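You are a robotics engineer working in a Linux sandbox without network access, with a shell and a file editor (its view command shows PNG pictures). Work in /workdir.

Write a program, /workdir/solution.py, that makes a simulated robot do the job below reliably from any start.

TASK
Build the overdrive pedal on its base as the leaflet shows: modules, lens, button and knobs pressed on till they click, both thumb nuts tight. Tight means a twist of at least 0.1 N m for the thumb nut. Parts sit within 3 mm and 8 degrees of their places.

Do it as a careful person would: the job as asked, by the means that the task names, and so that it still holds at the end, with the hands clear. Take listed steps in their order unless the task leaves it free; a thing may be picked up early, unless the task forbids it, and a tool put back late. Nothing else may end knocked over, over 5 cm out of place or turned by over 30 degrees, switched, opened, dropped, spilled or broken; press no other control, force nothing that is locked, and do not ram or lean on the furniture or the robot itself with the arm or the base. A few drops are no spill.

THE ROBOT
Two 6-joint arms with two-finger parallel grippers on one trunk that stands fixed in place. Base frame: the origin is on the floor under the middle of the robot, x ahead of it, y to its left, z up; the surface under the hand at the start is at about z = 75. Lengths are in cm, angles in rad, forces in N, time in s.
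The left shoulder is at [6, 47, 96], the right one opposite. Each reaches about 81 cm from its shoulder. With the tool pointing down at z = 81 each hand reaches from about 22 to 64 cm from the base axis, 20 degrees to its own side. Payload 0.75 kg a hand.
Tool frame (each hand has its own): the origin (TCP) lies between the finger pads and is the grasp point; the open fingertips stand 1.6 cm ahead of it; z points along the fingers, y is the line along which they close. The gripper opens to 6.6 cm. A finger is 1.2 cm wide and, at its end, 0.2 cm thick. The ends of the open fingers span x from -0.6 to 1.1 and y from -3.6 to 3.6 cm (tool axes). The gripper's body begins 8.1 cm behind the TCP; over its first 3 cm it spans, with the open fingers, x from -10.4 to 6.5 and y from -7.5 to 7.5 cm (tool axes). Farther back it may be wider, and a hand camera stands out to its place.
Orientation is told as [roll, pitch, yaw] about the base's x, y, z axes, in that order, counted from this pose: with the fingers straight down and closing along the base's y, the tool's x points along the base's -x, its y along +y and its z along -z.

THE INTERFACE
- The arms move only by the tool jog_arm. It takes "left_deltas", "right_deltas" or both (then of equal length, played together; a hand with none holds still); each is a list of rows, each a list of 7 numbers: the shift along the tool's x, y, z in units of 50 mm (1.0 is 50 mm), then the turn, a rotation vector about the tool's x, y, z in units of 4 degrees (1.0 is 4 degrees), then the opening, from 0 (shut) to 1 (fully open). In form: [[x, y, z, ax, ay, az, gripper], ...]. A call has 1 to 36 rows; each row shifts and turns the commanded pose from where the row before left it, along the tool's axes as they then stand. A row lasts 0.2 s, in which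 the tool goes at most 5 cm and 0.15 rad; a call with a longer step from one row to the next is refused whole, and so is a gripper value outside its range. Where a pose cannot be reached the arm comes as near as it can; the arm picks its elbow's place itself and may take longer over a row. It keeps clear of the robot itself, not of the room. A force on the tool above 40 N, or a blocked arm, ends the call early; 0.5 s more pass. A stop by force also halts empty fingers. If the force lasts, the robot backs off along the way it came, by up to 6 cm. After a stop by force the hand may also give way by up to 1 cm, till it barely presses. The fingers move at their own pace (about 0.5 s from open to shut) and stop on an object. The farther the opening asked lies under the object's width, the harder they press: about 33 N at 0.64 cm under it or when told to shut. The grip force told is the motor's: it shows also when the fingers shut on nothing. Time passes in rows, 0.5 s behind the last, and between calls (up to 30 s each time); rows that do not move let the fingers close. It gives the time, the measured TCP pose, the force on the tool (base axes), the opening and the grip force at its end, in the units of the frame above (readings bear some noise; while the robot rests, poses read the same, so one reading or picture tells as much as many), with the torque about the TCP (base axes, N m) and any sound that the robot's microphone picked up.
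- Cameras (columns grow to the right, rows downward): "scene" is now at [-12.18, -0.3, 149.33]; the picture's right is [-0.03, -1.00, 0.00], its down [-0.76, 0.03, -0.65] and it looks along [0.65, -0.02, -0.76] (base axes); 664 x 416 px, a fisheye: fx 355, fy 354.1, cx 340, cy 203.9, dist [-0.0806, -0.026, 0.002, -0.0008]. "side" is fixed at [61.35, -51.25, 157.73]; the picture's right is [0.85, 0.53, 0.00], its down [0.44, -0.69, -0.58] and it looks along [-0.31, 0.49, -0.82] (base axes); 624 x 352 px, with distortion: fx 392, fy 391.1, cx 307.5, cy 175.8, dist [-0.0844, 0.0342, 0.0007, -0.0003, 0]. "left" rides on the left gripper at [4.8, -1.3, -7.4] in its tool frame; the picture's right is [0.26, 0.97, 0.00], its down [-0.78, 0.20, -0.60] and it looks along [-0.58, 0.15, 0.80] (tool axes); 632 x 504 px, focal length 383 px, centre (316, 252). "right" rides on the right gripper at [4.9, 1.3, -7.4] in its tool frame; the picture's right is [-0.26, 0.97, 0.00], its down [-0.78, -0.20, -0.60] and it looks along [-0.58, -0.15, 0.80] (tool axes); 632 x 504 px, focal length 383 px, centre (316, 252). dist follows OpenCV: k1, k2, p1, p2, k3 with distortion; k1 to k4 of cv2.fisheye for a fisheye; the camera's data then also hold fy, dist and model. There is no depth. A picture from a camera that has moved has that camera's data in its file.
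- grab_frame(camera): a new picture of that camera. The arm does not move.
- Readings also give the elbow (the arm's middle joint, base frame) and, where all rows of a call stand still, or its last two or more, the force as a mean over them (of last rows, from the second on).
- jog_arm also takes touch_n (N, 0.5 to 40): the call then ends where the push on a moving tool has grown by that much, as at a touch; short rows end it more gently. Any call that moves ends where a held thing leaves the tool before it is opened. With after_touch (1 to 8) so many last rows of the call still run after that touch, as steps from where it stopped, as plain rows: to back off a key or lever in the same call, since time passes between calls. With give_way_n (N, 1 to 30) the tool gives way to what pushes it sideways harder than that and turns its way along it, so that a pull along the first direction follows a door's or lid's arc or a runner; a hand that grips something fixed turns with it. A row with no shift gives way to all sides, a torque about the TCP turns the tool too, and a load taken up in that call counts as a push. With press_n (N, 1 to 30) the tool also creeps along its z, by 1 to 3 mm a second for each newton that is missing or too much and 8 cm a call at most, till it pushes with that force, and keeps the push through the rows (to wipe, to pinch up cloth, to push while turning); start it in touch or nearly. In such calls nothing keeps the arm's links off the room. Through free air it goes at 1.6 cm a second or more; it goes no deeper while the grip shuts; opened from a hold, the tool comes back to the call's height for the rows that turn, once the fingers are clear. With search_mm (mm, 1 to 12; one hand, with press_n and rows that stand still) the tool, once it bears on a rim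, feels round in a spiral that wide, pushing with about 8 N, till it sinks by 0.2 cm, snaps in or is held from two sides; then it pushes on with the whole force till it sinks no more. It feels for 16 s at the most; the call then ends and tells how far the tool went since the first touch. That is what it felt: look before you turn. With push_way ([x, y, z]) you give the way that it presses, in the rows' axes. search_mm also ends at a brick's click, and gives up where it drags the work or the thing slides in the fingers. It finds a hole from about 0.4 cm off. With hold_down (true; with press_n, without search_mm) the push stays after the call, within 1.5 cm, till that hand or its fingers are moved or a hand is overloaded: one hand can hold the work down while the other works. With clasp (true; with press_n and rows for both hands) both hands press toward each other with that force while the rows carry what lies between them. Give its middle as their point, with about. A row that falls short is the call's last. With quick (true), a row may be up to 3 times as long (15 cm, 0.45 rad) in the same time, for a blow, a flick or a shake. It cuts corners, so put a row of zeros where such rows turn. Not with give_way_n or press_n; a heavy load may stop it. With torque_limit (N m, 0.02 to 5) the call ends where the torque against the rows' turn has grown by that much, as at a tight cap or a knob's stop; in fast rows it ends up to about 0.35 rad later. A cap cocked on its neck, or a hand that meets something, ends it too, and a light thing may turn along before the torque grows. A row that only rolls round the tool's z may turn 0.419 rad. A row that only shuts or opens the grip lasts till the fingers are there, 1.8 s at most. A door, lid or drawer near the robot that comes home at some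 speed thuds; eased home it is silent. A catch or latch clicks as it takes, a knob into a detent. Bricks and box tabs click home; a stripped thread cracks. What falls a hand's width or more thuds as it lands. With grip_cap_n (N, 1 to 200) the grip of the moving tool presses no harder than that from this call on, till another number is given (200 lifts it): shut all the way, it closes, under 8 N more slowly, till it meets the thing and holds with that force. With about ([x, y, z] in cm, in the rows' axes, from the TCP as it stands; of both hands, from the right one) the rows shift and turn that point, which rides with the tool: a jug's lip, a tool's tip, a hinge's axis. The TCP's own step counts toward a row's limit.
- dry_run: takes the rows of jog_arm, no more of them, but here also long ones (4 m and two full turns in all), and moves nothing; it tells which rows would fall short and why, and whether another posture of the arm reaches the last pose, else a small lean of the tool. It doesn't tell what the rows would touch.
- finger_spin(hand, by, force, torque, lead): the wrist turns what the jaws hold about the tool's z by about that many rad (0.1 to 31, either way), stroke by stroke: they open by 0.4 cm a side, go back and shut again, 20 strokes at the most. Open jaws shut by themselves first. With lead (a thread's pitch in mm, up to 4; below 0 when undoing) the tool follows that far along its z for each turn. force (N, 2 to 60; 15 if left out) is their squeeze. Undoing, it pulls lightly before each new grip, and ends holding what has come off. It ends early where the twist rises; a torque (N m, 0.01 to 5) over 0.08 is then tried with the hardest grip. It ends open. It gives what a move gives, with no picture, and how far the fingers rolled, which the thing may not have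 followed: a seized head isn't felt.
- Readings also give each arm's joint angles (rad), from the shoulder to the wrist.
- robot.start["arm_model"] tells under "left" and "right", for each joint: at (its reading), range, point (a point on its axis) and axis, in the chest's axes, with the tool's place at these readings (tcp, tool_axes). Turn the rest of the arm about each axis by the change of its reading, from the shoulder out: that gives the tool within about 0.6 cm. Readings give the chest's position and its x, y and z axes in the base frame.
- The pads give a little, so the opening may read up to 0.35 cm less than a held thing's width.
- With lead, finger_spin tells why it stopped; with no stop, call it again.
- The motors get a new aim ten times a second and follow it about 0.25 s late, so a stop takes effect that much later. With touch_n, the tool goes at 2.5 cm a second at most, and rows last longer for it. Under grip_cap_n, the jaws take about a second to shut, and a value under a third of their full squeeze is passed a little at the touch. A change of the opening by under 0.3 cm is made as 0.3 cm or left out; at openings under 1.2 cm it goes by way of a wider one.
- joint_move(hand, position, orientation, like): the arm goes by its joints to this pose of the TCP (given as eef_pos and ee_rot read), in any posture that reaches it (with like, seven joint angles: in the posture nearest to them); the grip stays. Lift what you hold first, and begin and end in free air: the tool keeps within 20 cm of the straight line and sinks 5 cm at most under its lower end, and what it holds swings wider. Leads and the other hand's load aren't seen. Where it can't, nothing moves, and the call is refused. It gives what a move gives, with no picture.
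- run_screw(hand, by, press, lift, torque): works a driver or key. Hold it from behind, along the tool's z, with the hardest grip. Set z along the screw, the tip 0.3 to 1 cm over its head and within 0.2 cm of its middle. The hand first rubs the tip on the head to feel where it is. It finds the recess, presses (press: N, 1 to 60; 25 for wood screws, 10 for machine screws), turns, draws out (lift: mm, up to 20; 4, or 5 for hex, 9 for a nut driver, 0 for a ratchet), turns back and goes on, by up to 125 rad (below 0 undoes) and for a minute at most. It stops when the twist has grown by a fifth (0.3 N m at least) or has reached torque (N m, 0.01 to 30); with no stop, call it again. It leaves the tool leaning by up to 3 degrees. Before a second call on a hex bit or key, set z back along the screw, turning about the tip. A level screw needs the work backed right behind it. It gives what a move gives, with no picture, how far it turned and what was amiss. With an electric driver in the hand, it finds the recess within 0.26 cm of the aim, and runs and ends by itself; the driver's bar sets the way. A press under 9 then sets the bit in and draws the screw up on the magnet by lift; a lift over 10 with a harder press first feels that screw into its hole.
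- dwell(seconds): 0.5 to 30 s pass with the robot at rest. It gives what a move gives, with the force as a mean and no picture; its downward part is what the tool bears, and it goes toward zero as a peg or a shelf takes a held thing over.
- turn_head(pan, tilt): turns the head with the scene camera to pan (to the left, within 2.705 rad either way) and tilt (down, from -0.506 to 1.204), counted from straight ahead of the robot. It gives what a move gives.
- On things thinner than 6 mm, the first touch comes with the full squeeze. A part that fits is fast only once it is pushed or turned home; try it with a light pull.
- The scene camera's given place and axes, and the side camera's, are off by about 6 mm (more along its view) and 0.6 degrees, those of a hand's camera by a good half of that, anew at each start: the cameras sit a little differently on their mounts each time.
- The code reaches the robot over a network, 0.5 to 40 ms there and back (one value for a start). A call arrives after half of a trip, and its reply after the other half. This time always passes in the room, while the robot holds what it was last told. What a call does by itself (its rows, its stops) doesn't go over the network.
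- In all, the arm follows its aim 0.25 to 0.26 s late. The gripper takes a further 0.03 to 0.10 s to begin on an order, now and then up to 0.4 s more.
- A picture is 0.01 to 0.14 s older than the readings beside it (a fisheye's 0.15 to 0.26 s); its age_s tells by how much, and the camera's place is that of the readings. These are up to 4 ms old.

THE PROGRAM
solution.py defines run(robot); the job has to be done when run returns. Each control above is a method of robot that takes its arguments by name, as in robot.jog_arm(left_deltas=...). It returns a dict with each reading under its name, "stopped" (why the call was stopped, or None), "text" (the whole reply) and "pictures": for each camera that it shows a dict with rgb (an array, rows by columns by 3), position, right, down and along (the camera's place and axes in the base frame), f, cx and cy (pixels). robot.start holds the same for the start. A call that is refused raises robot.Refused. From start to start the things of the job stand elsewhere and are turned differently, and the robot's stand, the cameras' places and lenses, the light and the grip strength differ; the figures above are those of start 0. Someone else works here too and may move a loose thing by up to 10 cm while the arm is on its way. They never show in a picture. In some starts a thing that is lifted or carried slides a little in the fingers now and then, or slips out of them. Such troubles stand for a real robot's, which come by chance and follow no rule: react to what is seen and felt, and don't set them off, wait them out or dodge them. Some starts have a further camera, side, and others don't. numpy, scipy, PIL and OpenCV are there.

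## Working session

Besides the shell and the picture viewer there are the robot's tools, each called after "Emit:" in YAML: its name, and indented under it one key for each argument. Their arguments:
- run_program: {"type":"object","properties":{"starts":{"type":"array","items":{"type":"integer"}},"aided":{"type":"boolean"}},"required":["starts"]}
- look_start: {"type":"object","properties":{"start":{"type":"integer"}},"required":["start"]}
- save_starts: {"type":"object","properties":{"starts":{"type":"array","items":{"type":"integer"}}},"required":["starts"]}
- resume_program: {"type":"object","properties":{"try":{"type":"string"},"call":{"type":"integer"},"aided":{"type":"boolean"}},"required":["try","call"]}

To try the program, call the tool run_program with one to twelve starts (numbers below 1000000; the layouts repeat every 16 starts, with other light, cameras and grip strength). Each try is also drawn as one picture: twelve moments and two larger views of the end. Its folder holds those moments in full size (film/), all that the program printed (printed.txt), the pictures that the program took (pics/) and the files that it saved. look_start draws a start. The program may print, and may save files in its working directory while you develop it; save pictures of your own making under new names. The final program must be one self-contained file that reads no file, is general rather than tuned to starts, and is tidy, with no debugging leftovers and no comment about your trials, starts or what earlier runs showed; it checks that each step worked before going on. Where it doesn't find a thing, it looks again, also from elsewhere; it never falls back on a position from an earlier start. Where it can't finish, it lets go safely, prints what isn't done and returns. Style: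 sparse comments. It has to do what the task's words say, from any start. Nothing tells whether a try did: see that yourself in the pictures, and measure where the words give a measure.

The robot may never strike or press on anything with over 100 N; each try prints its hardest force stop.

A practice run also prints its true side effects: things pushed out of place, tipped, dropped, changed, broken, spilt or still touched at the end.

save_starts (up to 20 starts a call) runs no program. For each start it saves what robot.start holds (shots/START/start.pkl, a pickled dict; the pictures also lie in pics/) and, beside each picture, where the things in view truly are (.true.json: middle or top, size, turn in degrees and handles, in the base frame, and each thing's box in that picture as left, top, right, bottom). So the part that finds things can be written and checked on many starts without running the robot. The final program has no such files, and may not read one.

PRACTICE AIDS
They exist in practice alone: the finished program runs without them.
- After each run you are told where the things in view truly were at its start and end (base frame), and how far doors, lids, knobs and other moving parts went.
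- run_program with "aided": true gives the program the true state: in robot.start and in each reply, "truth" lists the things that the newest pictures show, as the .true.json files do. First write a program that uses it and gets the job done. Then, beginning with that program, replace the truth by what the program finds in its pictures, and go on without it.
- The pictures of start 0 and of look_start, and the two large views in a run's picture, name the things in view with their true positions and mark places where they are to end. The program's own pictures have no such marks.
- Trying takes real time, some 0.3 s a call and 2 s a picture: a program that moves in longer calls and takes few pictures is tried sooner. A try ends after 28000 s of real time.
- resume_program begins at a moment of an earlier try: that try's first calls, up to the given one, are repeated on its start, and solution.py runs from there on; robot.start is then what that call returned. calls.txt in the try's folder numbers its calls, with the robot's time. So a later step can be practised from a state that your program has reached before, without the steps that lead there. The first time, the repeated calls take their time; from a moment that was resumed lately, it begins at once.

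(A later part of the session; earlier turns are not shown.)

Emit:
run_program:
  starts: [1,2,5]
  aided: true

```text
start 1: the program ran to its end; ended at 1627 s after 997 calls; force stops 0; side effects: none; picture: runs/034_start1/film.png
truly, at the start (base frame, cm): block battery middle [34.5, -15.7, 76.7], turned -109.0 degrees; long spacer middle [36.1, 5.0, 76.8], turned 135.0 degrees; pedal circuit board middle [52.0, 0.0, 78.8], turned -90.0 degrees; short spacer middle [32.0, 15.6, 75.8], turned 136.0 degrees; short spacer middle [46.5, 14.1, 76.7], turned -64.0 degrees; pedal cover middle [51.8, 25.5, 78.2], turned -90.0 degrees; tone module middle [53.0, -12.6, 76.5], turned 72.0 degrees; tone module middle [51.1, -21.0, 76.5], turned 54.0 degrees; tone module middle [45.0, -30.2, 76.5], turned 65.0 degrees; thumb nut middle [48.8, -12.7, 76.5], turned 79.0 degrees; thumb nut middle [42.7, -26.0, 76.5], turned 17.0 degrees; lamp lens middle [53.8, -31.0, 76.4], turned -90.0 degrees; foot button middle [44.1, -35.2, 76.5], turned -169.0 degrees; pedal knob middle [52.9, -25.6, 76.8], turned 111.0 degrees; pedal knob middle [53.8, -17.4, 76.8], turned -93.0 degrees; pedal knob middle [47.7, -26.8, 76.8], turned -90.0 degrees
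truly, at the end (base frame, cm): block battery middle [42.7, -0.1, 77.2], turned -90.0 degrees; long spacer middle [42.7, 9.5, 77.3], turned 150.0 degrees; pedal circuit board middle [42.7, 0.0, 80.2], turned -90.0 degrees; pedal cover middle [42.7, -0.1, 78.7], turned -90.0 degrees; tone module middle [42.7, 4.7, 79.2], turned 90.0 degrees; tone module middle [42.7, 1.3, 79.2], turned 89.0 degrees; tone module middle [42.7, -3.2, 79.2], turned -91.0 degrees; thumb nut middle [42.7, 9.4, 81.0], turned 47.0 degrees; thumb nut middle [42.7, -9.6, 81.0], turned 12.0 degrees; lamp lens middle [42.7, -3.5, 80.9], turned -17.0 degrees; foot button middle [42.7, -6.4, 81.9], turned -150.0 degrees; pedal knob middle [42.7, -0.4, 81.4], turned 141.0 degrees; pedal knob middle [42.7, 6.4, 81.4], turned -33.0 degrees; pedal knob middle [42.7, 3.0, 81.4], turned -61.0 degrees; pedal base middle [42.7, -0.1, 78.7], turned -90.0 degrees; pedal kit board middle [44.2, 0.0, 75.9], turned -90.0 degrees
truly, parts that move: adding machine one key slides from 0 (shut) to 3 (open) mm: -0 at the start, -0 to -0 on the way, -0 at the end; adding machine zero key slides from 0 (shut) to 3 (open) mm: -0 at the start, -0 to -0 on the way, -0 at the end; adding machine total key slides from 0 (shut) to 3 (open) mm: -0 at the start, -0 to -0 on the way, -0 at the end
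2656 s

start 2: the program ran to its end; ended at 1741 s after 1073 calls; force stops 0; side effects: none; picture: runs/034_start2/film.png
truly, at the start (base frame, cm): block battery middle [42.6, -28.4, 76.7], turned -29.0 degrees; long spacer middle [33.9, 18.5, 75.9], turned 102.0 degrees; long spacer middle [56.0, 20.2, 76.8], turned 2.0 degrees; pedal circuit board middle [57.0, 0.0, 78.8], turned -90.0 degrees; short spacer middle [41.4, 16.1, 76.7], turned -50.0 degrees; short spacer middle [52.6, 20.7, 76.7], turned -135.0 degrees; pedal cover middle [47.4, 32.6, 78.2], turned 23.0 degrees; tone module middle [53.4, -19.4, 76.5], turned -99.0 degrees; tone module middle [57.3, -16.4, 76.5], turned -157.0 degrees; tone module middle [47.9, -29.6, 76.5], turned -26.0 degrees; thumb nut middle [47.4, -16.0, 76.5], turned -90.0 degrees; thumb nut middle [51.9, -23.1, 76.5], turned -42.0 degrees; lamp lens middle [57.0, -22.6, 76.4], turned 149.0 degrees; foot button middle [48.8, -36.4, 76.5], turned 146.0 degrees; pedal knob middle [52.8, -13.7, 76.8], turned -5.0 degrees; pedal knob middle [58.1, -25.8, 76.8], turned -179.0 degrees
truly, at the end (base frame, cm): block battery middle [47.7, -0.1, 77.2], turned -90.0 degrees; long spacer middle [47.8, -9.6, 77.3], turned 70.0 degrees; long spacer middle [47.8, 9.4, 77.3], turned -15.0 degrees; pedal circuit board middle [47.7, -0.1, 80.2], turned -90.0 degrees; short spacer middle [47.7, 9.4, 79.2], turned -90.0 degrees; short spacer middle [47.7, -9.6, 79.2], turned -139.0 degrees; pedal cover middle [47.7, 0.0, 78.7], turned -90.0 degrees; tone module middle [47.7, 4.6, 79.2], turned -89.0 degrees; tone module middle [47.7, 1.2, 79.2], turned 89.0 degrees; tone module middle [47.7, -3.3, 79.2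], turned -88.0 degrees; thumb nut middle [47.8, 9.4, 81.0], turned -53.0 degrees; thumb nut middle [47.7, -9.6, 81.0], turned -60.0 degrees; lamp lens middle [47.7, -3.4, 80.9], turned -173.0 degrees; foot button middle [47.7, -6.5, 81.9], turned 175.0 degrees; pedal knob middle [47.7, 6.3, 81.4], turned -20.0 degrees; pedal knob middle [47.7, -0.5, 81.4], turned -150.0 degrees
2911 s

start 5: the program ran to its end; ended at 1397 s after 832 calls; force stops 0; side effects: pedal high1 is still touched; picture: runs/034_start5/film.png
truly, at the start (base frame, cm): block battery middle [35.2, -13.8, 76.7], turned -59.0 degrees; long spacer middle [37.6, 9.1, 76.8], turned 128.0 degrees; long spacer middle [50.9, 12.8, 76.8], turned 28.0 degrees; pedal circuit board middle [52.0, 0.0, 78.8], turned -90.0 degrees; short spacer middle [32.3, 9.5, 75.8], turned 94.0 degrees; short spacer middle [57.5, 13.9, 75.6], turned 84.0 degrees; pedal cover middle [40.9, 31.7, 78.2], turned -21.0 degrees; tone module middle [52.9, -21.6, 76.5], turned 136.0 degrees; tone module middle [53.8, -26.0, 76.6], turned -96.0 degrees; tone module middle [49.3, -17.2, 76.5], turned 93.0 degrees; thumb nut middle [42.4, -16.0, 76.5], turned -90.0 degrees; thumb nut middle [45.7, -14.0, 76.5], turned -119.0 degrees; lamp lens middle [49.4, -24.5, 76.4], turned 92.0 degrees; foot button middle [44.9, -38.2, 76.5], turned -38.0 degrees; pedal knob middle [44.1, -30.9, 76.8], turned 80.0 degrees; pedal knob middle [47.7, -21.4, 76.8], turned -90.0 degrees
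truly, at the end (base frame, cm): block battery middle [42.6, -0.1, 77.2], turned -90.0 degrees; long spacer middle [42.7, 9.4, 77.3], turned 85.0 degrees; long spacer middle [42.7, -9.6, 77.3], turned -2.0 degrees; pedal circuit board middle [42.7, 0.0, 80.2], turned -90.0 degrees; short spacer middle [42.7, 9.4, 79.3], turned -160.0 degrees; short spacer middle [36.3, -0.5, 81.9], turned -2.0 degrees; pedal cover middle [40.9, 31.7, 78.2], turned -21.0 degrees; tone module middle [42.7, 4.7, 79.2], turned -90.0 degrees; tone module middle [42.7, 1.3, 79.2], turned -90.0 degrees; tone module middle [42.7, -3.2, 79.2], turned 90.0 degrees; thumb nut middle [42.4, -16.0, 76.5], turned -90.0 degrees; thumb nut middle [45.7, -14.0, 76.5], turned -119.0 degrees; lamp lens middle [49.4, -24.5, 76.4], turned 92.0 degrees; foot button middle [44.9, -38.2, 76.5], turned -38.0 degrees; pedal knob middle [44.1, -30.9, 76.8], turned 80.0 degrees; pedal knob middle [47.7, -21.4, 76.8], turned -90.0 degrees
ove.release)
    ~~~~~~~~~~~~~^^^^^^^^^^^^^^^^^^^^^^^^^^^^^^^^^^^^^
  File "solution.py", line 1655, in set_down
    self.travel(arm, shift(0, 0, 1.5) @ pose @ inv(arm.hold))
    ~~~~~~~~~~~^^^^^^^^^^^^^^^^^^^^^^^^^^^^^^^^^^^^^^^^^^^^^^
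  File "solution.py", line 1055, in travel
    raise Trouble(f"the {arm.name} arm was stopped on its way")
<run_path>.Trouble: the left arm was stopped on its way

2147 s
```

```bash
cd /workdir
cp solution.py dev/sol_034.py; W=190 dev/L 034_start5 | sed -n '/CHECKPOINT 8 /,$p' | grep -v "^ " | head -60
```

```text
[1763 c651 p251] CHECKPOINT 8 call 651
[1765 c651 p251] move short spacer left stage 2.83 (55.8,14.9) yaw -6 pitch 45 st 47.4 -> (34.1,-0.5) yaw -165 pitch -45 st 53.3 w 1.2 open 2.4 hold [0.36 0. 1.57] ('T', [57.5, 13.9, 75.6]
[1774 c654 p252] sight short spacer 0.73 [-0.73 -0.21 0.17 -0.01 -0.05 -0.18] 0.15
[1775 c656 p253] sight short spacer 0.63 [-0.09 -0.24 0.12 0.01 0.08 0.95] 0.15
[1779 c659 p253] at grip [ 0.27 0.21 0.41 0.05 -0. 0.03]
[1780 c660 p253] gripped 1.12 1.2 33.4 [-0.2 0.11 -0.05 0.24 0.16 -0.13]
[1782 c662 p254] gauge short spacer 0.71 40.14 [-1.93 -0.15 -0.54 -0.12 -0.27 -0.12] width 1.12
[1790 c663 p254] < jog_arm {} None left hand out of reach, approached as far as the arm can: row 33 (row 33: the arm would meet the robot's body; short by 1.8 cm and 0.0 rad)
[1790 c663 p254] TROUBLE the left arm was stopped on its way
[1801 c665 p255] gauge short spacer 0.73 41.68 [ 0.13 0.08 -0.35 0.02 0.03 0.02] width 1.12
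[1808 c668 p255] set down [ 1.44 3.25 -0.48 0.06 0.23 0.36]
[1813 c670 p255] move short spacer left stage 2.83 (55.6,14.5) yaw -5 pitch 45 st 47.6 -> (34.1,-0.5) yaw -165 pitch -45 st 53.3 w 1.2 open 2.4 hold [0.36 0. 1.57] ('T', [57.4, 13.6, 75.6]
[1816 c672 p256] sight short spacer 0.75 [ 0.3 0.78 0.15 -0. -0.05 -0.48] 0.15
[1817 c674 p257] sight short spacer 0.65 [ 0.47 -0.16 0.02 0.01 0.08 -0.41] 0.15
[1827 c681 p257] at grip [-1.18 0.23 0.17 -0.07 0.04 -0.17]
[1828 c682 p257] gripped 1.12 1.2 33.0 [-1.03 0.17 0.32 -0.13 -0.07 -0.18]
[1830 c684 p258] gauge short spacer 0.76 44.91 [ 0.06 -0.05 -0.85 -0.01 0.37 -0.01] width 1.12
[1838 c685 p258] < jog_arm {} None left hand out of reach, approached as far as the arm can: row 34 (row 34: the arm would meet the robot's body; short by 1.8 cm and 0.0 rad)
[1838 c685 p258] TROUBLE the left arm was stopped on its way
[1846 c687 p259] gauge short spacer 0.78 44.91 [ 0.05 -0.04 -0.12 -0.01 0.05 -0.01] width 1.12
[1850 c690 p259] set down [ 0.29 2.09 -0.78 -0.06 0.18 0.49]
[1855 c692 p259] move short spacer left stage 2.83 (55.7,14.4) yaw -6 pitch 45 st 47.6 -> (34.1,-0.5) yaw -165 pitch -45 st 53.3 w 1.2 open 2.4 hold [0.36 0. 1.57] ('T', [57.4, 13.5, 75.6]
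[1857 c694 p260] sight short spacer 0.77 [-0.56 1.71 0.06 0.01 0.08 -0.19] 0.15
[1859 c696 p261] sight short spacer 0.69 [ 0.76 -0.03 0.08 -0.01 -0.05 0.09] 0.15
[1864 c699 p261] at grip [ 0.35 0.25 0.31 0.16 -0.05 -0.12]
[1864 c700 p261] gripped 1.12 1.2 32.6 [-0. 0.69 -0.11 0.29 0.15 -0.04]
[1867 c702 p262] gauge short spacer 0.76 42.32 [-0.29 -0.11 -0.36 0.17 0.42 0.17] width 1.12
[1874 c703 p262] < jog_arm {} None left hand out of reach, approached as far as the arm can: row 34 (row 34: the arm would meet the robot's body; short by 1.8 cm and 0.0 rad)
[1874 c703 p262] TROUBLE the left arm was stopped on its way
[1882 c705 p263] gauge short spacer 0.74 42.18 [-0.01 -0.05 0.04 0.02 -0.07 0.02] width 1.12
[1887 c708 p263] set down [ 1.62 3.57 -0.37 0.09 -0.06 -0.01]
[1892 c710 p263] move short spacer left stage 2.83 (55.5,14.2) yaw -6 pitch 45 st 47.6 -> (34.1,-0.5) yaw -165 pitch -45 st 53.3 w 1.2 open 2.4 hold [0.36 0. 1.58] ('T', [57.4, 13.2, 75.6]
[1895 c712 p264] sight short spacer 0.79 [ 0.32 0.9 0.11 -0. -0.02 0.11] 0.15
[1896 c714 p265] sight short spacer 0.65 [ 0.92 0.11 -0.03 -0.01 -0.06 -0.66] 0.15
[1900 c718 p265] at grip [ 0.25 -0.14 0.41 0.01 -0.27 -0.12]
[1900 c719 p265] gripped 1.12 1.2 32.1 [-0.18 -0.24 0.04 -0.1 -0.04 0.05]
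[1903 c721 p266] gauge short spacer 0.78 41.82 [-0.59 -0.08 -0.24 0.09 0.23 0.09] width 1.12
[1910 c722 p266] < jog_arm {} None left hand out of reach, approached as far as the arm can: row 33 (row 33: the arm would meet the robot's body; short by 0.4 cm and 0.0 rad)
[1910 c722 p266] TROUBLE the left arm was stopped on its way
[1918 c724 p267] gauge short spacer 0.73 41.81 [-0.05 -0.02 0.02 0.02 0.09 0.02] width 1.12
[1922 c727 p267] set down [ 0.48 -0.12 -0.59 0.21 -0.39 -0.16]
[1926 c729 p267] move short spacer left stage 2.83 (55.6,14.3) yaw -6 pitch 45 st 47.5 -> (34.1,-0.5) yaw -165 pitch -45 st 53.3 w 1.2 open 2.4 hold [0.36 0. 1.57] ('T', [57.4, 13.2, 75.6]
[1929 c731 p268] sight short spacer 0.76 [-0.65 -0.46 0.07 0.01 0.05 0.01] 0.15
[1931 c733 p269] sight short spacer 0.65 [ 1.39 0.77 0. -0.01 -0.09 1.3 ] 0.15
[1940 c740 p269] at grip [ 0.3 -0.98 1.68 -0.32 -0.14 -0.06]
[1942 c741 p269] gripped 1.12 1.2 33.0 [ 0.31 -0.18 1.37 -0.2 -0.19 -0.05]
[1944 c743 p270] gauge short spacer 0.74 42.9 [-0.67 -0.05 -0.57 0.14 0.63 0.14] width 1.12
[1952 c744 p270] < jog_arm {} None left hand out of reach, approached as far as the arm can: row 33 (row 33: the arm would meet the robot's body; short by 0.3 cm and 0.0 rad)
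[1952 c744 p270] TROUBLE the left arm was stopped on its way
[1960 c746 p271] gauge short spacer 0.73 42.92 [ 0.01 -0.03 -0.06 0.04 -0.04 0.04] width 1.12
[1969 c749 p271] set down [ 0.49 1.76 -0.73 0.13 0.04 0.13]
[1977 c751 p271] move short spacer left stage 2.84 (55.6,14.1) yaw -5 pitch 45 st 47.8 -> (34.1,-0.5) yaw -165 pitch -45 st 53.3 w 1.2 open 2.4 hold [0.36 0. 1.57] ('T', [57.4, 13.2, 75.6]
[1979 c753 p272] sight short spacer 0.76 [ 0.53 0.6 0.21 -0.01 -0.06 -0.72] 0.15
[1981 c755 p273] sight short spacer 0.69 [ 1.2 -0.07 -0.08 0.01 0.06 -0.34] 0.15
[1984 c757 p273] at grip [-0.26 -0.22 -0.28 0.06 -0.03 0. ]
[1984 c758 p273] gripped 1.12 1.2 32.5 [-0.29 -0.27 0.13 -0.12 0.02 0.15]
[1987 c760 p274] gauge short spacer 0.76 45.97 [ 1.36 0.03 -0.43 0.03 0.6 0.03] width 1.12
[1994 c761 p274] < jog_arm {} None left hand out of reach, approached as far as the arm can: row 33 (row 33: the arm would meet the robot's body; short by 0.3 cm and 0.0 rad)
[1994 c761 p274] TROUBLE the left arm was stopped on its way
[2002 c763 p275] gauge short spacer 0.75 45.95 [ 0.06 -0.02 -0.08 0.01 0.17 0.01] width 1.12
```

```bash
cd /workdir; for s in 1 2 5; do echo == $s; awk '/ move /{m=m" "$6 substr($6,0,0) ":" $7} /PECK|TUCK/{p++} /REGAUGE/{r++} /stroke/{k++} /TROUBLE/{t=t" |"substr($0,index($0,"TROUBLE")+8,40)} /verify/{v=v" v"$5"/"$6} /CHECKPOINT/{print $1,$2,$5,"pecks",p+0,"reg",r+0,(k?"strokes "k:""),m,v,t; p=0;r=0;k=0;m="";t="";v=""}' runs/034_start$s/log.txt | sed 's/module:right/m/g; s/spacer://g' | cut -c1-200; done
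```

```text
== 1
[209 c103 0 pecks 0 reg 0    
[287 c138 1 pecks 1 reg 0   left  v0.9/0.57 
[384 c175 2 pecks 1 reg 0   left left  v0.99/0.79  |no free way for the left arm
[462 c209 3 pecks 1 reg 0   right:final right:final  v0.8/1.31  |no free way for the right arm
[541 c246 4 pecks 1 reg 0   right:final  v0.83/0.57 
[693 c298 5 pecks 1 reg 0   m module:left  
[819 c351 6 pecks 1 reg 0   m module:left  
[1307 c533 7 pecks 3 reg 0   m m m m m m   |the blue module did not click |the blue module did not click
[1378 c569 8 pecks 1 reg 0   left  v0.91/1.18 
[1464 c599 9 pecks 1 reg 0   left  v0.76/0.68 
[1559 c635 10 pecks 1 reg 0   left:final  v0.92/0.72 
[1896 c720 11 pecks 1 reg 0 strokes 10  right:final  v0.85/0.96 
[2212 c810 12 pecks 1 reg 0 strokes 10  right:final  v0.92/1.22 
[2348 c859 13 pecks 2 reg 1   right:final  
[2439 c898 14 pecks 3 reg 0   right:final  
[2517 c928 15 pecks 1 reg 1   right:final  
[2597 c964 16 pecks 2 reg 0   right:final  
[2656 c997 17 pecks 2 reg 0   right:final  
== 2
[206 c101 0 pecks 0 reg 0    
[350 c153 1 pecks 4 reg 0   left  v0.9/0.66 
[528 c220 2 pecks 4 reg 3   left right  v0.93/0.65 
[601 c251 3 pecks 1 reg 0   right:final  v0.76/1.48 
[673 c283 4 pecks 1 reg 0   right:final  v0.74/1.59 
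[1029 c405 5 pecks 2 reg 0   m m module:left module:left   |the red module did not click
[1399 c517 6 pecks 2 reg 0   m m m module:left   |the yellow module did not click
[1499 c548 7 pecks 1 reg 0   m  
[1565 c577 8 pecks 1 reg 0   left  v0.86/1.75 
[1785 c664 9 pecks 7 reg 0   left right  v0.82/1.3 
[1865 c700 10 pecks 1 reg 0   left:final  v0.91/0.9 
[2151 c787 11 pecks 1 reg 0 strokes 10  right:final  v0.82/0.93 
[2445 c880 12 pecks 2 reg 0 strokes 10  right:final  v0.86/0.98 
[2556 c917 13 pecks 4 reg 0   right:final  
[2665 c964 14 pecks 6 reg 0   right:final  
[2747 c1003 15 pecks 3 reg 0   right:final  
[2808 c1030 16 pecks 1 reg 0   right:final  
[2911 c1073 17 pecks 4 reg 0   right:final  
== 5
[207 c98 0 pecks 0 reg 0    
[287 c130 1 pecks 1 reg 0   left  v0.94/0.48 
[429 c179 2 pecks 3 reg 0   left left  v0.98/0.33  |no free way for the left arm
[497 c211 3 pecks 1 reg 0   right:final right:final  v0.83/1.46  |no free way for the right arm
[733 c282 4 pecks 9 reg 0   left:final  v0.81/0.75 
[1376 c518 5 pecks 8 reg 0   m module:left module:left module:left module:left module:left   |the red module did not click |the red module did not click
[1532 c573 6 pecks 2 reg 0   m module:left  
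[1650 c618 7 pecks 1 reg 0   m m  
[1763 c651 8 pecks 1 reg 0   left  v0.91/1.82 
```

```bash
cd /workdir; W=170 dev/L 034_start1 | grep -B7 -A3 "no free way" | cut -c1-170; W=150 dev/L 034_start1 | sed -n '/CHECKPOINT 6 /,/CHECKPOINT 7 /p' | grep -v "locate\|sight\|gauge\|at grip\|gripped\|watcher\|near\|above\|lower"
```

```text
[282 c132 p55] lower [0.13 0.15 0.91 0.03 0.03 0.28] [-0.1 0.1 -0.4]
[283 c134 p57] locate [0.7 0. ] [37. 0.] 0.81 [142. 317.] moved [-0.17 0.36 -0.09] hold [ 0.05 0.01 -0.05 0.01 0.03 0. ]
[283 c134 p57] down [-0.05 0.51 0.82 0.11 0.08 0.24] ('T', [42.7, 9.5, 77.4], 150.0, 1) [-0.1 0.1 -0.4]
[287 c138 p59] verify 0.9 0.57 [-0.07 0.51 -0.1 -0.13 -0.41 -0. ] [0.05, 0.05] ('T', [42.7, 9.5, 77.3], 150.0, 0)
[287 c138 p59] DONE long spacer ('T', [42.7, 9.5, 77.3], 150.0, 0)
[287 c138 p59] CHECKPOINT 1 call 138
[287 c138 p59] move long spacer left final 2.91 (46.1,24.1) yaw -54 pitch 30 st 37.2 -> (43.0,-9.5) yaw -60 pitch 30 st 57.6 w 1.2 open 2.4 hold [0.36 0. 1.07] ('T', [4
[291 c139 p59] TROUBLE no free way for the left arm
[294 c141 p59] move long spacer left final 2.91 (46.1,24.1) yaw -54 pitch 30 st 37.2 -> (43.0,-9.5) yaw -60 pitch 30 st 57.6 w 1.2 open 2.4 hold [0.36 0. 1.07] ('T', [4
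[297 c143 p60] sight long spacer 1.03 [ 0.01 -1.18 0.03 -0.16 0.09 -0. ] 0.15
[299 c145 p61] sight long spacer 1.06 [ 0.51 -0.35 0.09 -0.1 0.05 -0. ] 0.15
--
[374 c169 p68] lower [ 0.21 0.94 -0.26 0.26 -0.19 0.32] [-1.9 1.4 3.5]
[375 c171 p70] locate [0.81 0.73] [36. 15.] 0.76 [180. 248.] moved [-0.18 -0.36 0.24] hold [ 0.09 -0.01 -0.09 -0. -0.05 0. ]
[375 c171 p70] down [ 0.03 0.58 -0.02 0.16 -0.23 0.32] ('T', [42.7, -9.4, 77.3], 100.0, 0) [-1.9 1.4 3.5]
[384 c175 p72] verify 0.99 0.79 [-0.07 0.64 -0.16 -0.59 -0.49 -0. ] [0.05, 0.05] ('T', [42.7, -9.4, 77.3], 100.0, 0)
[384 c175 p72] DONE long spacer ('T', [42.7, -9.4, 77.3], 100.0, 0)
[384 c175 p72] CHECKPOINT 2 call 175
[384 c175 p72] move battery right final 0.63 (35.1,-15.6) yaw 71 pitch 8 st 40.2 -> (43.2,0.2) yaw 90 pitch 7 st 58.1 w 2.6 open 3.8 hold [ 0.53 -0. 1.31] ('T', [34.5,
[385 c175 p72] TROUBLE no free way for the right arm
[389 c177 p72] move battery right final 0.63 (35.1,-15.6) yaw 71 pitch 8 st 40.2 -> (43.2,0.2) yaw 90 pitch 7 st 58.1 w 2.6 open 3.8 hold [ 0.53 -0. 1.31] ('T', [34.5,
[397 c180 p73] sight battery 0.86 [ 0.22 1.26 -0.26 -0.5 0.18 -0.28] 0.05
[399 c182 p74] sight battery 0.84 [-0.02 0.13 -0.21 -0.3 0.17 -0.21] 0.05
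[819 c351 p134] CHECKPOINT 6 call 351
[822 c351 p134] move blue module right stage 2.48 (45.8,-29.2) yaw 68 pitch -37 st 53.0 -> (34.7,3.8) yaw 30 pitch 52 st 45.8 w 2.0 open 3.2 hold [0.3
[859 c365 p138] set down [-0.25 -0.15 0.09 0.35 0.21 -0.15]
[864 c367 p138] move blue module right final 0.55 (35.8,4.4) yaw 30 pitch 8 st 57.2 -> (43.2,-3.2) yaw 90 pitch 8 st 55.7 w 2.0 open 3.2 hold [0.36 0.
[922 c394 p149] TUCK [-0.4 -0.23 -2.36 -0.03 -0.15 -0.13] ('T', [42.6, -3.2, 79.2], -90.0, 179) [-2.7 -3.5 0.3]
[926 c396 p151] down [-0.36 -0.15 0.61 -0. -0.12 -0.13] ('T', [42.6, -3.2, 79.2], -90.0, 179) [-2.7 -3.5 0.3]
[932 c397 p151] push 7.78 [ 0.34 0.34 -0.08 0.07 -0.1 -0.01] [-1.2 -0.9 8.1] False False
[936 c398 p151] push 15.56 [ 0.65 0.36 -0.17 0.07 -0.23 -0. ] [-1.1 -0.2 18.2] False False
[941 c399 p151] push 20.56 [ 0.59 0.18 -0.53 -0.08 -0.3 0.05] [-2.7 -2.1 23.5] False False
[946 c400 p151] push 24.05 [ 0.79 -0.06 -0.65 -0.2 -0.38 0.02] [-3.7 -1.7 29.2] False False
[951 c403 p153] pressed [ 0.05 -0.18 0.89 0.09 -0.36 -0.08] ('T', [42.7, -3.2, 79.3], -90.0, 179) [-2.5 -2.3 0.8]
[963 c409 p153] push 9.72 [-0.03 -0.06 0.08 -0.17 0.09 0.01] [-0.9 -1.1 9.5] False False
[968 c410 p153] push 19.44 [ 0.47 -0.14 -0.3 -0.29 -0.05 -0. ] [-0.3 -0.4 24.3] False False
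[972 c411 p153] push 24.86 [ 0.39 0.08 -0.23 -0.49 -0.08 0.07] [-2.5 -2.2 30.2] False False
[977 c412 p153] push 28.69 [ 0.64 -0.31 -0.6 -0.91 -0.12 0.2 ] [-3.8 -3.3 32.1] False False
[983 c414 p153] TROUBLE the blue module did not click
[983 c414 p153] move blue module right final 0.54 (43.2,-3.2) yaw 90 pitch 7 st 55.7 -> (43.2,-3.2) yaw 90 pitch 7 st 55.7 w 2.0 open 3.2 hold [0.36 0
[1035 c439 p164] TUCK [-0.48 -0.18 -2.53 0.1 -0.08 -0.18] ('T', [42.7, -3.2, 79.2], -90.0, 180) [-2.5 -2.2 2.4]
[1038 c441 p166] down [-0.44 -0.18 0.51 0.09 -0.11 -0.19] ('T', [42.7, -3.2, 79.2], -90.0, 180) [-2.5 -2.2 2.4]
[1045 c442 p166] push 7.78 [ 0.1 0.1 -0.04 0.03 -0.06 -0.01] [0.9 0.2 9.3] False False
[1050 c443 p166] push 15.56 [ 0.24 0.21 -0.42 0.03 -0.06 -0. ] [-2.5 -2.2 17.6] False False
[1055 c444 p166] push 20.9 [ 0.55 0.1 -0.2 -0.14 -0.16 -0.07] [-2. -1.7 22.8] False False
[1060 c445 p166] push 24.81 [ 0.3 0.2 -0.92 -0.39 -0.21 0.09] [-2.4 -2.8 26.5] False False
[1066 c448 p168] pressed [-0.38 -0.32 0.49 -0.37 -0.17 -0.14] ('T', [42.7, -3.2, 79.2], -90.0, 180) [-1.1 -0.9 -0.5]
[1087 c456 p168] push 9.72 [-0.67 0.21 -0.34 0.05 -0.07 -0.16] [-0.4 -0.4 12.1] False False
[1092 c457 p168] push 19.44 [-0.65 0.21 0.15 -0.12 -0.35 -0.05] [-0.7 -0.9 21.5] False False
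[1098 c458 p168] push 26.41 [ 0.07 0.08 -0.09 -0.22 -0.65 -0.03] [-0.9 0.4 33.5] False False
[1103 c459 p168] push 28.91 [-0.19 0.38 -0.16 -0.41 -0.9 0.09] [-1.2 -0.5 37.7] False False
[1108 c461 p168] TROUBLE the blue module did not click
[1115 c461 p168] move blue module right stage 4.09 (43.1,-4.7) yaw -90 pitch -38 st 47.8 -> (36.1,-16.2) yaw 120 pitch 52 st 42.1 w 2.0 open 3.2 hold 
[1168 c482 p172] set down [-0.18 -0.09 0.16 -0.02 -0.04 0.28]
[1174 c484 p172] move blue module right stage 2.6 (34.8,-14.0) yaw 120 pitch -45 st 50.4 -> (34.8,-0.7) yaw 30 pitch 45 st 42.8 w 2.0 open 3.2 hold [0
[1218 c500 p176] set down [-0.9 -0.41 -0.96 -0.07 0.22 -0.01]
[1222 c502 p176] move blue module right final 0.47 (36.0,-0.0) yaw 30 pitch 0 st 55.8 -> (43.2,-3.0) yaw 90 pitch 0 st 57.8 w 2.0 open 3.2 hold [0.36 
[1284 c526 p187] TUCK [ 0.09 0.1 -1.3 -0.16 -0.22 -0.45] ('T', [42.8, -3.2, 79.3], -90.0, 1) [-1.9 -2.2 4. ]
[1287 c528 p189] down [ 0.2 0.15 1.83 -0.28 -0.23 -0.52] ('T', [42.8, -3.2, 79.3], -90.0, 1) [-1.9 -2.2 4. ]
[1294 c529 p189] push 7.78 [ 0.11 0.12 -0.15 0.08 -0.05 0. ] [-0.2 -1.1 9. ] False False
[1300 c530 p189] < jog_arm {} None heard: snap
[1300 c530 p189] push 15.56 [ 0.04 -0.2 -1.6 -0.11 0.04 0.07] [-1.6 -1.3 17.1] False True
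[1307 c533 p189] DONE blue module ('T', [42.8, -3.2, 79.2], -90.0, 0)
[1307 c533 p189] CHECKPOINT 7 call 533
```

```bash
cd /workdir; W=165 dev/L 034_start5 | sed -n '/CHECKPOINT 3 /,/CHECKPOINT 5 /p' | grep -v "locate\|sight\|gauge\|at grip\|gripped\|near\|above\|lower\|push"; W=165 dev/L 034_start2 | sed -n '/CHECKPOINT 8 /,/CHECKPOINT 9 /p' | grep "move\|PECK\|down\|watcher"
```

```text
[497 c211 p92] CHECKPOINT 3 call 211
[497 c211 p92] move board left final 1.68 (51.6,0.4) yaw -44 pitch 22 st 57.7 -> (42.1,0.3) yaw -44 pitch 23 st 51.6 w 0.6 open 1.8 hold [1.39 0.28 2.71] ('T', [52.0
[530 c228 p95] watcher at [ 33.34 -10. 92.16] 50.0 35.0 2.06
[542 c236 p101] PECK [0. 0.] [0. 0. 0.] [ 0.26 0.02 -2.01 -0.13 -0.11 0.23] ('T', [42.7, -0.1, 83.3], -90.0, 1) [0.8 0.1 0.1]
[565 c242 p103] down [ 0.75 -0.6 17.96 0.19 0.43 0.13] ('T', [42.8, -0.2, 82.0], -90.0, 0) [-4.7 8.2 10. ]
[582 c245 p105] PECK [0. 0.] [-0.24 -0.02 -0.2 ] [ 0.24 -0.68 -0.68 0.05 -0.21 -0.18] ('T', [42.7, -0.2, 83.4], -90.0, 1) [-0.9 2.5 6.1]
[597 c248 p107] PECK [0. 0.] [-0.37 0.37 -0.1 ] [-0.12 -0.62 -0.71 0.04 -0.42 -0.09] ('T', [42.7, -0.2, 83.4], -90.0, 1) [-2.2 3.2 5.4]
[610 c251 p109] PECK [0. 0.] [-0.32 0.62 -0.07] [-0.23 -0.45 -1.53 -0.12 -0.24 0.4 ] ('T', [42.7, -0.1, 83.3], -90.0, 1) [1.3 0. 0.2]
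[623 c254 p111] PECK [0.8 0. ] [-0.23 0.8 -0.23] [-0.5 0.23 -2.66 -0.11 -0.3 -0.22] ('T', [42.6, -0.1, 83.2], -90.0, 1) [ 0.3 -0.5 -0.2]
[647 c260 p113] down [ 0.67 -0.38 16.67 -0.54 -0.01 0.25] ('T', [42.8, -0.1, 81.9], -90.0, 1) [-5.7 8.1 10.4]
[662 c263 p115] PECK [0. 0.8] [ 0.29 0.71 -0.14] [ 0.2 -0.28 -1.91 0.32 -0.21 -0.2 ] ('T', [42.7, -0.1, 83.3], -90.0, 1) [ 0.2 -0.3 0.8]
[673 c266 p117] PECK [-0.8 0. ] [ 0.21 1.14 -0.06] [-1.58 -0.25 -1.2 0.61 -0.51 0.3 ] ('T', [42.5, -0.1, 83.4], -90.0, 1) [0.1 0.5 2. ]
[686 c269 p119] PECK [-0. -0.8] [ 0.52 1.23 -0.18] [ 0.12 -2.38 0.11 -0.08 -0.42 0.25] ('T', [42.7, -0.3, 83.5], -90.0, 1) [-0.8 -0.2 4.7]
[701 c272 p121] PECK [1.32 0.72] [ 0.47 1.87 -0.28] [-0.91 0.86 -4.72 0.02 0.35 -0. ] ('T', [42.6, 0.0, 83.0], -90.0, 0) [-0.4 1.7 1. ]
[727 c278 p123] down [ 0.48 -0.49 0.37 0.31 0.26 0.05] ('T', [42.8, -0.1, 80.2], -90.0, 0) [-1.5 1.6 4. ]
[733 c282 p125] verify 0.81 0.75 [ 0.3 -0.54 0.25 0.09 0.01 0.03] [0.05, 0.05] ('T', [42.8, -0.1, 80.2], -90.0, 0)
[733 c282 p125] DONE board ('T', [42.8, -0.1, 80.2], -90.0, 0)
[733 c282 p125] CHECKPOINT 4 call 282
[736 c282 p125] move red module right stage 3.01 (52.1,-20.2) yaw -44 pitch 45 st 51.5 -> (33.7,-3.6) yaw 150 pitch -45 st 53.0 w 2.0 open 3.2 hold [0.36 0. 1.58] 
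[769 c298 p129] set down [-0.25 0.59 0.34 0.23 0.08 -0.08]
[772 c300 p129] move red module left final 0.52 (35.0,-4.4) yaw -30 pitch 8 st 56.8 -> (42.1,5.2) yaw -89 pitch 8 st 53.4 w 2.0 open 3.2 hold [0.36 0. 1.48] ('T', 
[802 c317 p132] watcher at [30.8 -2.65 88.13] 35.0 35.0 1.29
[828 c328 p140] TUCK [-0.54 0.66 -2.44 -0.41 -0.17 0.1 ] ('T', [42.7, 4.7, 79.2], 90.0, 177) [-1.4 1.9 -0.3]
[831 c330 p142] down [-0.53 0.62 0.64 -0.37 -0.16 0.1 ] ('T', [42.7, 4.7, 79.2], 90.0, 177) [-1.4 1.9 -0.3]
[852 c337 p144] pressed [-0.15 -0.38 1.72 -0.28 -0.41 0.11] ('T', [42.8, 4.5, 79.3], 90.0, 180) [-1.3 1.3 -1. ]
[885 c350 p144] TROUBLE the red module did not click
[888 c352 p144] move red module left final 0.23 (42.1,5.0) yaw -89 pitch 0 st 55.5 -> (42.1,5.0) yaw -89 pitch 0 st 55.5 w 2.0 open 3.2 hold [0.36 0. 1.42] ('T', [
[915 c368 p147] watcher at [33.26 -5.3 88.13] 50.0 35.0 0.81
[945 c380 p155] TUCK [-1.42 0.64 0.2 -0.18 -0.01 0.26] ('T', [42.7, 4.6, 79.5], 90.0, 179) [-3.1 3.8 4.3]
[975 c387 p159] TUCK [-1.29 1.07 0.25 -0.17 -0.1 0.24] ('T', [42.7, 4.7, 79.5], 90.0, 179) [-3.4 3.8 4.5]
[1003 c394 p163] TUCK [-0.74 1.24 0.23 -0.06 0. 0.04] ('T', [42.7, 4.8, 79.5], 90.0, 179) [-2.2 3.4 4.1]
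[1030 c401 p167] TUCK [-0.75 0.14 -0.52 -0.38 0.16 0.11] ('T', [42.7, 4.7, 79.4], 90.0, 179) [-3.4 4.7 4.7]
[1042 c405 p169] down [-0.72 -0.06 2.11 -0.22 0.2 0.12] ('T', [42.7, 4.6, 79.4], 91.0, 179) [-2.7 3.9 2.3]
[1065 c412 p171] pressed [-1.11 0.7 1.88 -0.38 0.34 0.28] ('T', [42.6, 4.7, 79.4], 91.0, 178) [ 1. -0.9 2.7]
[1102 c424 p171] TROUBLE the red module did not click
[1112 c426 p171] move red module left stage 4.75 (42.0,6.7) yaw 91 pitch -38 st 45.5 -> (35.6,18.2) yaw 180 pitch 52 st 54.1 w 2.0 open 3.2 hold [0.36 0. 1.75] ('T
[1170 c447 p175] set down [-0.07 0.42 -0.27 0.25 -0.14 -0.31]
[1176 c449 p175] move red module left stage 2.62 (33.6,18.2) yaw -0 pitch 45 st 32.0 -> (35.6,22.1) yaw -30 pitch -45 st 52.8 w 2.0 open 3.2 hold [0.36 0. 1.58] ('
[1222 c468 p179] set down [-0.7 -0.65 -0.39 -0.24 0.17 -0.01]
[1228 c470 p179] move red module left final 0.22 (34.7,22.6) yaw -30 pitch 0 st 37.7 -> (42.1,5.0) yaw -89 pitch 0 st 55.5 w 2.0 open 3.2 hold [0.36 0. 1.42] ('T',
[1256 c485 p182] watcher at [30.8 -2.65 88.13] 35.0 35.0 1.05
[1293 c497 p190] TUCK [-1.88 1.54 0.26 0.04 -0.18 0.21] ('T', [42.5, 4.8, 79.5], -90.0, 2) [-4.1 4.7 5.4]
[1325 c504 p194] TUCK [-1.75 1.6 0.28 0.01 -0.33 0.19] ('T', [42.5, 4.9, 79.5], -90.0, 2) [-2.5 4. 5. ]
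[1358 c511 p198] TUCK [-0.44 0.27 -1.46 -0.36 -0.37 -0.09] ('T', [42.6, 4.8, 79.3], -90.0, 2) [-2.1 3.5 2.8]
[1361 c513 p200] down [-0.38 0.18 1.52 -0.33 -0.36 -0.11] ('T', [42.6, 4.8, 79.3], -90.0, 2) [-2.1 3.5 2.8]
[1371 c515 p200] < jog_arm {} None heard: snap
[1376 c518 p200] DONE red module ('T', [42.6, 4.7, 79.2], -90.0, 0)
[1376 c518 p200] CHECKPOINT 5 call 518
[1567 c577 p218] move short spacer left stage 0.22 (52.6,20.5) yaw -27 pitch 15 st 48.5 -> (39.7,-3.9) yaw -60 pitch 15 st 55.9 w 1.2 open 2.4 hold [0.36 0. 1.16] 
[1605 c596 p222] set down [-1.01 0.31 -1.45 -0.06 0.16 -0.02]
[1608 c598 p222] move short spacer right final 0.01 (40.1,-3.6) yaw 45 pitch 0 st 55.2 -> (47.5,-9.4) yaw 75 pitch 0 st 56.2 w 1.2 open 2.4 hold [0.36 0. 1.05] ('T
[1636 c615 p225] watcher at [41.33 3.63 91.35] -65.0 35.0 0.33
[1638 c617 p227] locate [0.72 0.34] [39. 7.] 0.69 [232. 514.] moved [0.16 0.98 0.37] hold [-0.16 -0.14 0.21 -0.02 0.34 0. ]
[1642 c620 p229] locate [0.69 0.14] [39. 5.] 0.68 [216. 521.] moved [ 0.18 -0.29 -0.08] hold [ 0.02 -0.02 -0.09 -0. 0.06 0. ]
[1650 c623 p231] locate [0.61 0.21] [39. 6.] 0.67 [209. 507.] moved [-0.27 0.22 0.32] hold [ 0.04 0.01 -0.05 -0. 0.02 0. ]
[1650 c623 p231] PECK [0. 0.] [0. 0. 0.] [ 0.18 0.39 0.48 0.14 -0.08 0.03] ('T', [47.7, -9.5, 82.4], -139.0, 1) [-2.1 -1.6 6.3]
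[1658 c626 p233] locate [0.61 0.18] [39. 6.] 0.67 [199. 504.] moved [ 0.02 -0.09 -0.16] hold [-0.02 -0. -0. 0. -0.02 -0. ]
[1658 c626 p233] PECK [0. 0.] [-0.16 -0.36 0. ] [ 0.08 -0.34 -3.43 0.08 0.06 0.12] ('T', [47.7, -9.6, 82.0], -139.0, 1) [ 0.4 -0.1 1. ]
[1684 c632 p235] locate [0.69 0.32] [40. 7.] 0.68 [184. 485.] moved [-0.65 0.03 -0.01] hold [ 0.08 0.04 0.02 -0. 0.03 0. ]
[1684 c632 p235] down [ 0.82 0.36 16.77 0.06 -0.14 -0.04] ('T', [47.8, -9.5, 80.9], -139.0, 1) [-2.9 -3.9 14.7]
[1695 c635 p237] locate [0.66 0.14] [40. 4.] 0.69 [205. 502.] moved [-0.02 -0.16 0.06] hold [-0.05 0. -0.01 0. -0.05 -0. ]
[1695 c635 p237] PECK [0. 0.] [-0.21 -0.16 0. ] [-0.27 0.37 -1.41 0.34 -0.03 -0.04] ('T', [47.7, -9.5, 82.2], -139.0, 1) [-0.2 0.7 1.4]
[1702 c638 p239] locate [0.65 0.25] [40. 7.] 0.68 [208. 504.] moved [0.08 0.22 0.08] hold [ 0.01 -0. 0.02 0. -0.03 -0. ]
[1702 c638 p239] PECK [0. 0.] [-0.1 -0.31 0. ] [ 0.67 -0.48 -1.69 0.1 0.05 0.17] ('T', [47.8, -9.6, 82.1], -139.0, 1) [-0.5 0.1 0. ]
[1711 c641 p241] locate [0.64 0.18] [40. 6.] 0.7 [202. 499.] moved [-0.2 0.25 0.25] hold [ 0.02 0. -0.08 0. 0.02 -0. ]
[1711 c641 p241] PECK [0.8 0. ] [-0.37 -0.12 0. ] [ 1.28 -0.23 0.4 0.03 -0.02 0.17] ('T', [47.9, -9.5, 82.4], -139.0, 1) [-1.2 -0.8 4.9]
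[1720 c644 p243] locate [0.64 0.15] [41. 4.] 0.69 [210. 509.] moved [ 0.05 -0.32 -0.18] hold [-0. 0.01 -0.01 0. -0.06 -0. ]
[1720 c644 p243] PECK [0. 0.8] [-0.56 -0.03 0. ] [-0.08 0.2 -2.22 0.04 0.16 0.08] ('T', [47.8, -9.5, 82.1], -139.0, 1) [-0.9 0. 0.6]
[1740 c650 p245] locate [0.76 0.14] [41. 5.] 0.69 [184. 487.] moved [-0.28 -0.05 0.01] hold [ 0.09 0.04 -0.03 -0. -0.01 0. ]
[1740 c650 p245] down [ 0.46 0.35 17.26 0.12 0.01 0.05] ('T', [47.8, -9.5, 80.9], -139.0, 1) [-1.9 -2.8 12.6]
[1752 c653 p247] locate [0.69 0.21] [41. 4.] 0.7 [207. 509.] moved [ 0.25 -0.17 -0.02] hold [-0.01 0.01 -0.06 0. -0.01 -0. ]
[1752 c653 p247] PECK [-0.8 0. ] [-0.53 0.21 0. ] [-0.43 -0.67 -2.77 -0.19 0.04 0.02] ('T', [47.7, -9.6, 82.0], -139.0, 1) [-0.6 -0.6 0.4]
[1779 c660 p249] locate [0.77 0.31] [30. 5.] 0.69 [201. 481.] moved [ 0.12 0.29 -0.01] hold [ 0.06 -0.02 -0.04 -0.02 -0.06 0. ]
[1779 c660 p249] down [-0.06 0.11 0.77 0.13 0.18 -0.15] ('T', [47.8, -9.5, 79.3], -139.0, 1) [ 1.7 1.8 -1.1]
```

```bash
cd /workdir; for s in 5 1 2; do grep "TUCK\|above" runs/034_start$s/log.txt | sed 's/  */ /g; s/(.T., //' | paste - - | awk '{$1=$1};1' | sed 's/\[[0-9]* c[0-9]* p[0-9]*\] //g' | cut -c1-220; echo; done; W=150 dev/L 034_start5 | grep "lower" | sed -n 12,30p
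```

```text
above [-0.83 -0.98 -6.97 -0.65 0.44 -0.29] [42.7, -0.1, 77.8], -90.0, 7) (1, -1) TUCK [-0.54 -0.35 -5.11 -0.26 -0.37 -0.13] [42.6, -0.1, 77.3], -90.0, 1) [-3.2 -3.8 1. ]
above [-0.23 -1.85 5.01 -0.4 -0.49 -0.11] [42.8, 4.4, 80.6], 88.0, 161) (1, -1) TUCK [-0.54 0.66 -2.44 -0.41 -0.17 0.1 ] [42.7, 4.7, 79.2], 90.0, 177) [-1.4 1.9 -0.3]
above [-0.38 -0.4 2.07 -0.04 -0.22 -0.14] [42.8, 4.6, 80.3], 89.0, 163) (-1, -1) TUCK [-1.42 0.64 0.2 -0.18 -0.01 0.26] [42.7, 4.6, 79.5], 90.0, 179) [-3.1 3.8 4.3]
above [ 1. -0.07 2.16 0.01 -0.3 0.2 ] [43.0, 4.6, 80.3], 89.0, 163) (-1, -1) TUCK [-1.29 1.07 0.25 -0.17 -0.1 0.24] [42.7, 4.7, 79.5], 90.0, 179) [-3.4 3.8 4.5]
above [ 0.39 0.19 1.51 0.23 -0.07 0.24] [42.9, 4.7, 80.3], 89.0, 163) (-1, -1) TUCK [-0.74 1.24 0.23 -0.06 0. 0.04] [42.7, 4.8, 79.5], 90.0, 179) [-2.2 3.4 4.1]
above [ 0.71 -0.25 0.2 -0.15 -0.32 0.29] [42.8, 4.7, 80.2], 92.0, 162) (-1, 1) TUCK [-0.75 0.14 -0.52 -0.38 0.16 0.11] [42.7, 4.7, 79.4], 90.0, 179) [-3.4 4.7 4.7]
above [ 0.63 1.22 -1.93 0.47 0.22 0.1 ] [42.7, 5.0, 79.9], -91.0, 18) (-1, -1) TUCK [-1.88 1.54 0.26 0.04 -0.18 0.21] [42.5, 4.8, 79.5], -90.0, 2) [-4.1 4.7 5.4]
above [ 0.18 0.32 -2.23 0.11 0.07 -0.08] [42.7, 4.8, 79.9], -91.0, 18) (-1, -1) TUCK [-1.75 1.6 0.28 0.01 -0.33 0.19] [42.5, 4.9, 79.5], -90.0, 2) [-2.5 4. 5. ]
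above [-1.01 1.34 -1.53 0.2 0.01 -0.07] [42.7, 4.9, 80.0], -91.0, 18) (-1, -1) TUCK [-0.44 0.27 -1.46 -0.36 -0.37 -0.09] [42.6, 4.8, 79.3], -90.0, 2) [-2.1 3.5 2.8]
above [ 1.3 1.27 -0.53 0.38 -0.15 0.04] [42.8, 1.5, 80.1], -91.0, 18) (1, -1) TUCK [-2.21 1.5 0.25 -0.09 -0.02 -0.33] [42.5, 1.4, 79.5], -90.0, 2) [-3.6 3.9 4.3]
above [ 0.97 0.43 0.85 0.19 -0.18 -0.03] [42.9, 1.4, 80.2], -91.0, 19) (1, -1) TUCK [-0.46 0.3 -1.27 -0.48 -0.51 -0.13] [42.6, 1.4, 79.3], -90.0, 2) [-2.9 2.6 2.9]
above [-1.04 0.26 -1.95 0.23 0.21 0.17] [42.6, -3.3, 80.0], 92.0, 19) (1, 1) TUCK [-0.34 0.24 -1.58 0.06 -0.14 0.17] [42.6, -3.3, 79.3], 90.0, 3) [-2.8 -3.4 3.5]

above [-0.09 -1.33 -6.08 -0.97 0.3 -0.28] [42.7, 0.0, 77.9], -89.0, 8) (1, -1) TUCK [-0.73 -0.83 -4.49 -0.11 -0.04 -0.13] [42.6, -0.1, 77.3], -89.0, 1) [-3.5 -2.6 -0.2]
above [ 0.06 0.53 -2.08 0.66 0.06 -0.13] [42.7, 4.8, 79.9], 89.0, 17) (-1, -1) TUCK [ 0.06 -0.21 -1.56 -0.13 -0.29 -0.12] [42.7, 4.7, 79.3], 90.0, 1) [-3.1 2.8 3. ]
above [ 0.1 0.9 0.13 0.15 -0.12 0.12] [42.8, 1.4, 80.3], 89.0, 19) (1, -1) TUCK [-0.46 0.62 -0.98 -0.36 -0.23 -0.3 ] [42.6, 1.4, 79.3], 90.0, 2) [-2.9 3.5 2.4]
above [ 0.38 -0.29 1.83 -0.18 -0.28 -0.29] [42.7, -3.2, 80.3], -89.0, 164) (1, 1) TUCK [-0.4 -0.23 -2.36 -0.03 -0.15 -0.13] [42.6, -3.2, 79.2], -90.0, 179) [-2.7 -3.5 0.3]
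above [ 0.44 -0.51 1.47 -0.1 -0.26 -0.16] [42.8, -3.3, 80.3], -89.0, 164) (-1, 1) TUCK [-0.48 -0.18 -2.53 0.1 -0.08 -0.18] [42.7, -3.2, 79.2], -90.0, 180) [-2.5 -2.2 2.4]
above [ 0.45 -0.23 1.22 -0.05 -0.14 -0.3 ] [42.9, -3.3, 80.2], -89.0, 17) (-1, 1) TUCK [ 0.09 0.1 -1.3 -0.16 -0.22 -0.45] [42.8, -3.2, 79.3], -90.0, 1) [-1.9 -2.2 4. ]

above [-0.27 -1.44 -4.38 -1.22 0.33 -0.22] [47.8, -0.1, 78.0], -90.0, 7) (1, -1) TUCK [-0.73 -0.98 -4.05 -0.48 -0.14 -0.26] [47.6, -0.1, 77.4], -90.0, 0) [-3.8 -2.1 1. ]
above [ 0.69 -0.75 -0.99 -0.31 -0.02 -0.13] [47.8, 4.5, 80.0], -89.0, 163) (1, -1) TUCK [-0.43 -0.21 -2.42 0.08 -0.38 0.07] [47.6, 4.6, 79.2], -90.0, 179) [-3. -3. 1.7]
above [-1.11 1.08 -3.04 0.27 0.26 0.21] [47.6, 4.8, 79.8], -90.0, 17) (-1, -1) TUCK [-0.27 -0.07 -1.62 -0.38 -0.22 0.29] [47.7, 4.7, 79.3], -89.0, 1) [-2.8 2.2 4. ]
above [ 0.31 -0.21 -0.13 -0.2 0.04 -0.09] [47.8, 1.2, 80.1], -89.0, 163) (1, -1) TUCK [-0.42 -0.31 -2.56 0.3 -0.14 0.03] [47.6, 1.2, 79.2], -90.0, 179) [-1.8 -1.9 1.9]
above [-3.41 -0.9 -2.1 -0.05 0.37 -0.64] [47.5, 1.2, 80.0], 88.0, 18) (1, 1) TUCK [-0.4 1.42 -2.44 -0.29 -0.06 -0.18] [47.7, 1.3, 79.3], 90.0, 2) [-1.7 3. 4.9]
above [-2.59 -0.44 -4.48 0.01 0.34 0.23] [47.4, -3.3, 79.7], -89.0, 18) (1, -1) TUCK [-0.39 -0.96 -1.62 0.09 -0.36 0.09] [47.7, -3.3, 79.3], -90.0, 2) [-2.1 -2.8 3.3]

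[404 c170 p73] lower [ 0.5 0.6 24.82 0.28 -0.25 0.12] [ 0.3 -1.5 1. ]
[411 c171 p73] lower [-0.26 0.79 13.58 0.28 0.21 0.02] [-1.5 2.5 1. ]
[417 c172 p73] lower [ 0.56 -0.01 3.46 0.38 -0.24 0.08] [0.2 0. 1.1]
[422 c173 p73] lower [ 0.27 0.23 0.23 0.41 -0.11 -0.37] [-2.4 2.7 4.9]
[545 c237 p101] lower [-0.37 0.19 24.62 -0.13 -0.02 -0.02] [0.1 0.1 0.7]
[551 c238 p101] lower [ 0.8 -0.89 18.77 -0.34 -0.31 -0.15] [-0.6 0.2 -0.1]
[557 c239 p101] lower [ 0.98 -1.21 18.45 -0.5 -0.4 -0.01] [-2.2 3.2 5.3]
[563 c240 p101] lower [ 1.66 -1.17 18.16 -0.45 -0.5 0.44] [-4.7 8.2 10. ]
[628 c255 p111] lower [-0.15 0. 21.86 -0.16 0.1 0.32] [-1.9 3.6 -0.1]
[633 c256 p111] lower [ 0.3 -0.14 17.05 -0.05 -0. 0.04] [-2. 2.7 4.2]
[640 c257 p111] lower [ 0.75 -0.3 16.96 -0.1 -0.29 0.31] [-4.1 6.5 8.7]
[645 c258 p111] lower [ 1.14 -0.16 16.29 -0.14 -0.24 0.4 ] [-5.7 8.1 10.4]
[708 c273 p121] lower [-0.2 -0.36 20.69 0.04 0.11 -0.03] [0.3 0.9 0.3]
[713 c274 p121] lower [ 0.79 -0.2 13.61 0.16 -0.1 0.06] [-0.7 1.4 0.9]
[719 c275 p121] lower [ 0.9 -0.19 5.32 0.18 -0.04 0.09] [-1. 0.6 1.6]
[726 c276 p121] lower [ 1.3 -0.64 0.9 0.02 -0.22 0.08] [-1.5 1.6 4. ]
[1035 c402 p167] lower [-0.34 -0.1 2.8 -0.38 0.03 0.24] [-1.1 2.7 3.3]
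[1041 c403 p167] lower [-0.57 0.13 2.4 -0.14 0.21 0.18] [-2.7 3.9 2.3]
[1746 c644 p247] lower [-0.5 0.26 7.53 0.22 0.17 0.06] [ 1.1 -0.2 1.7]
```

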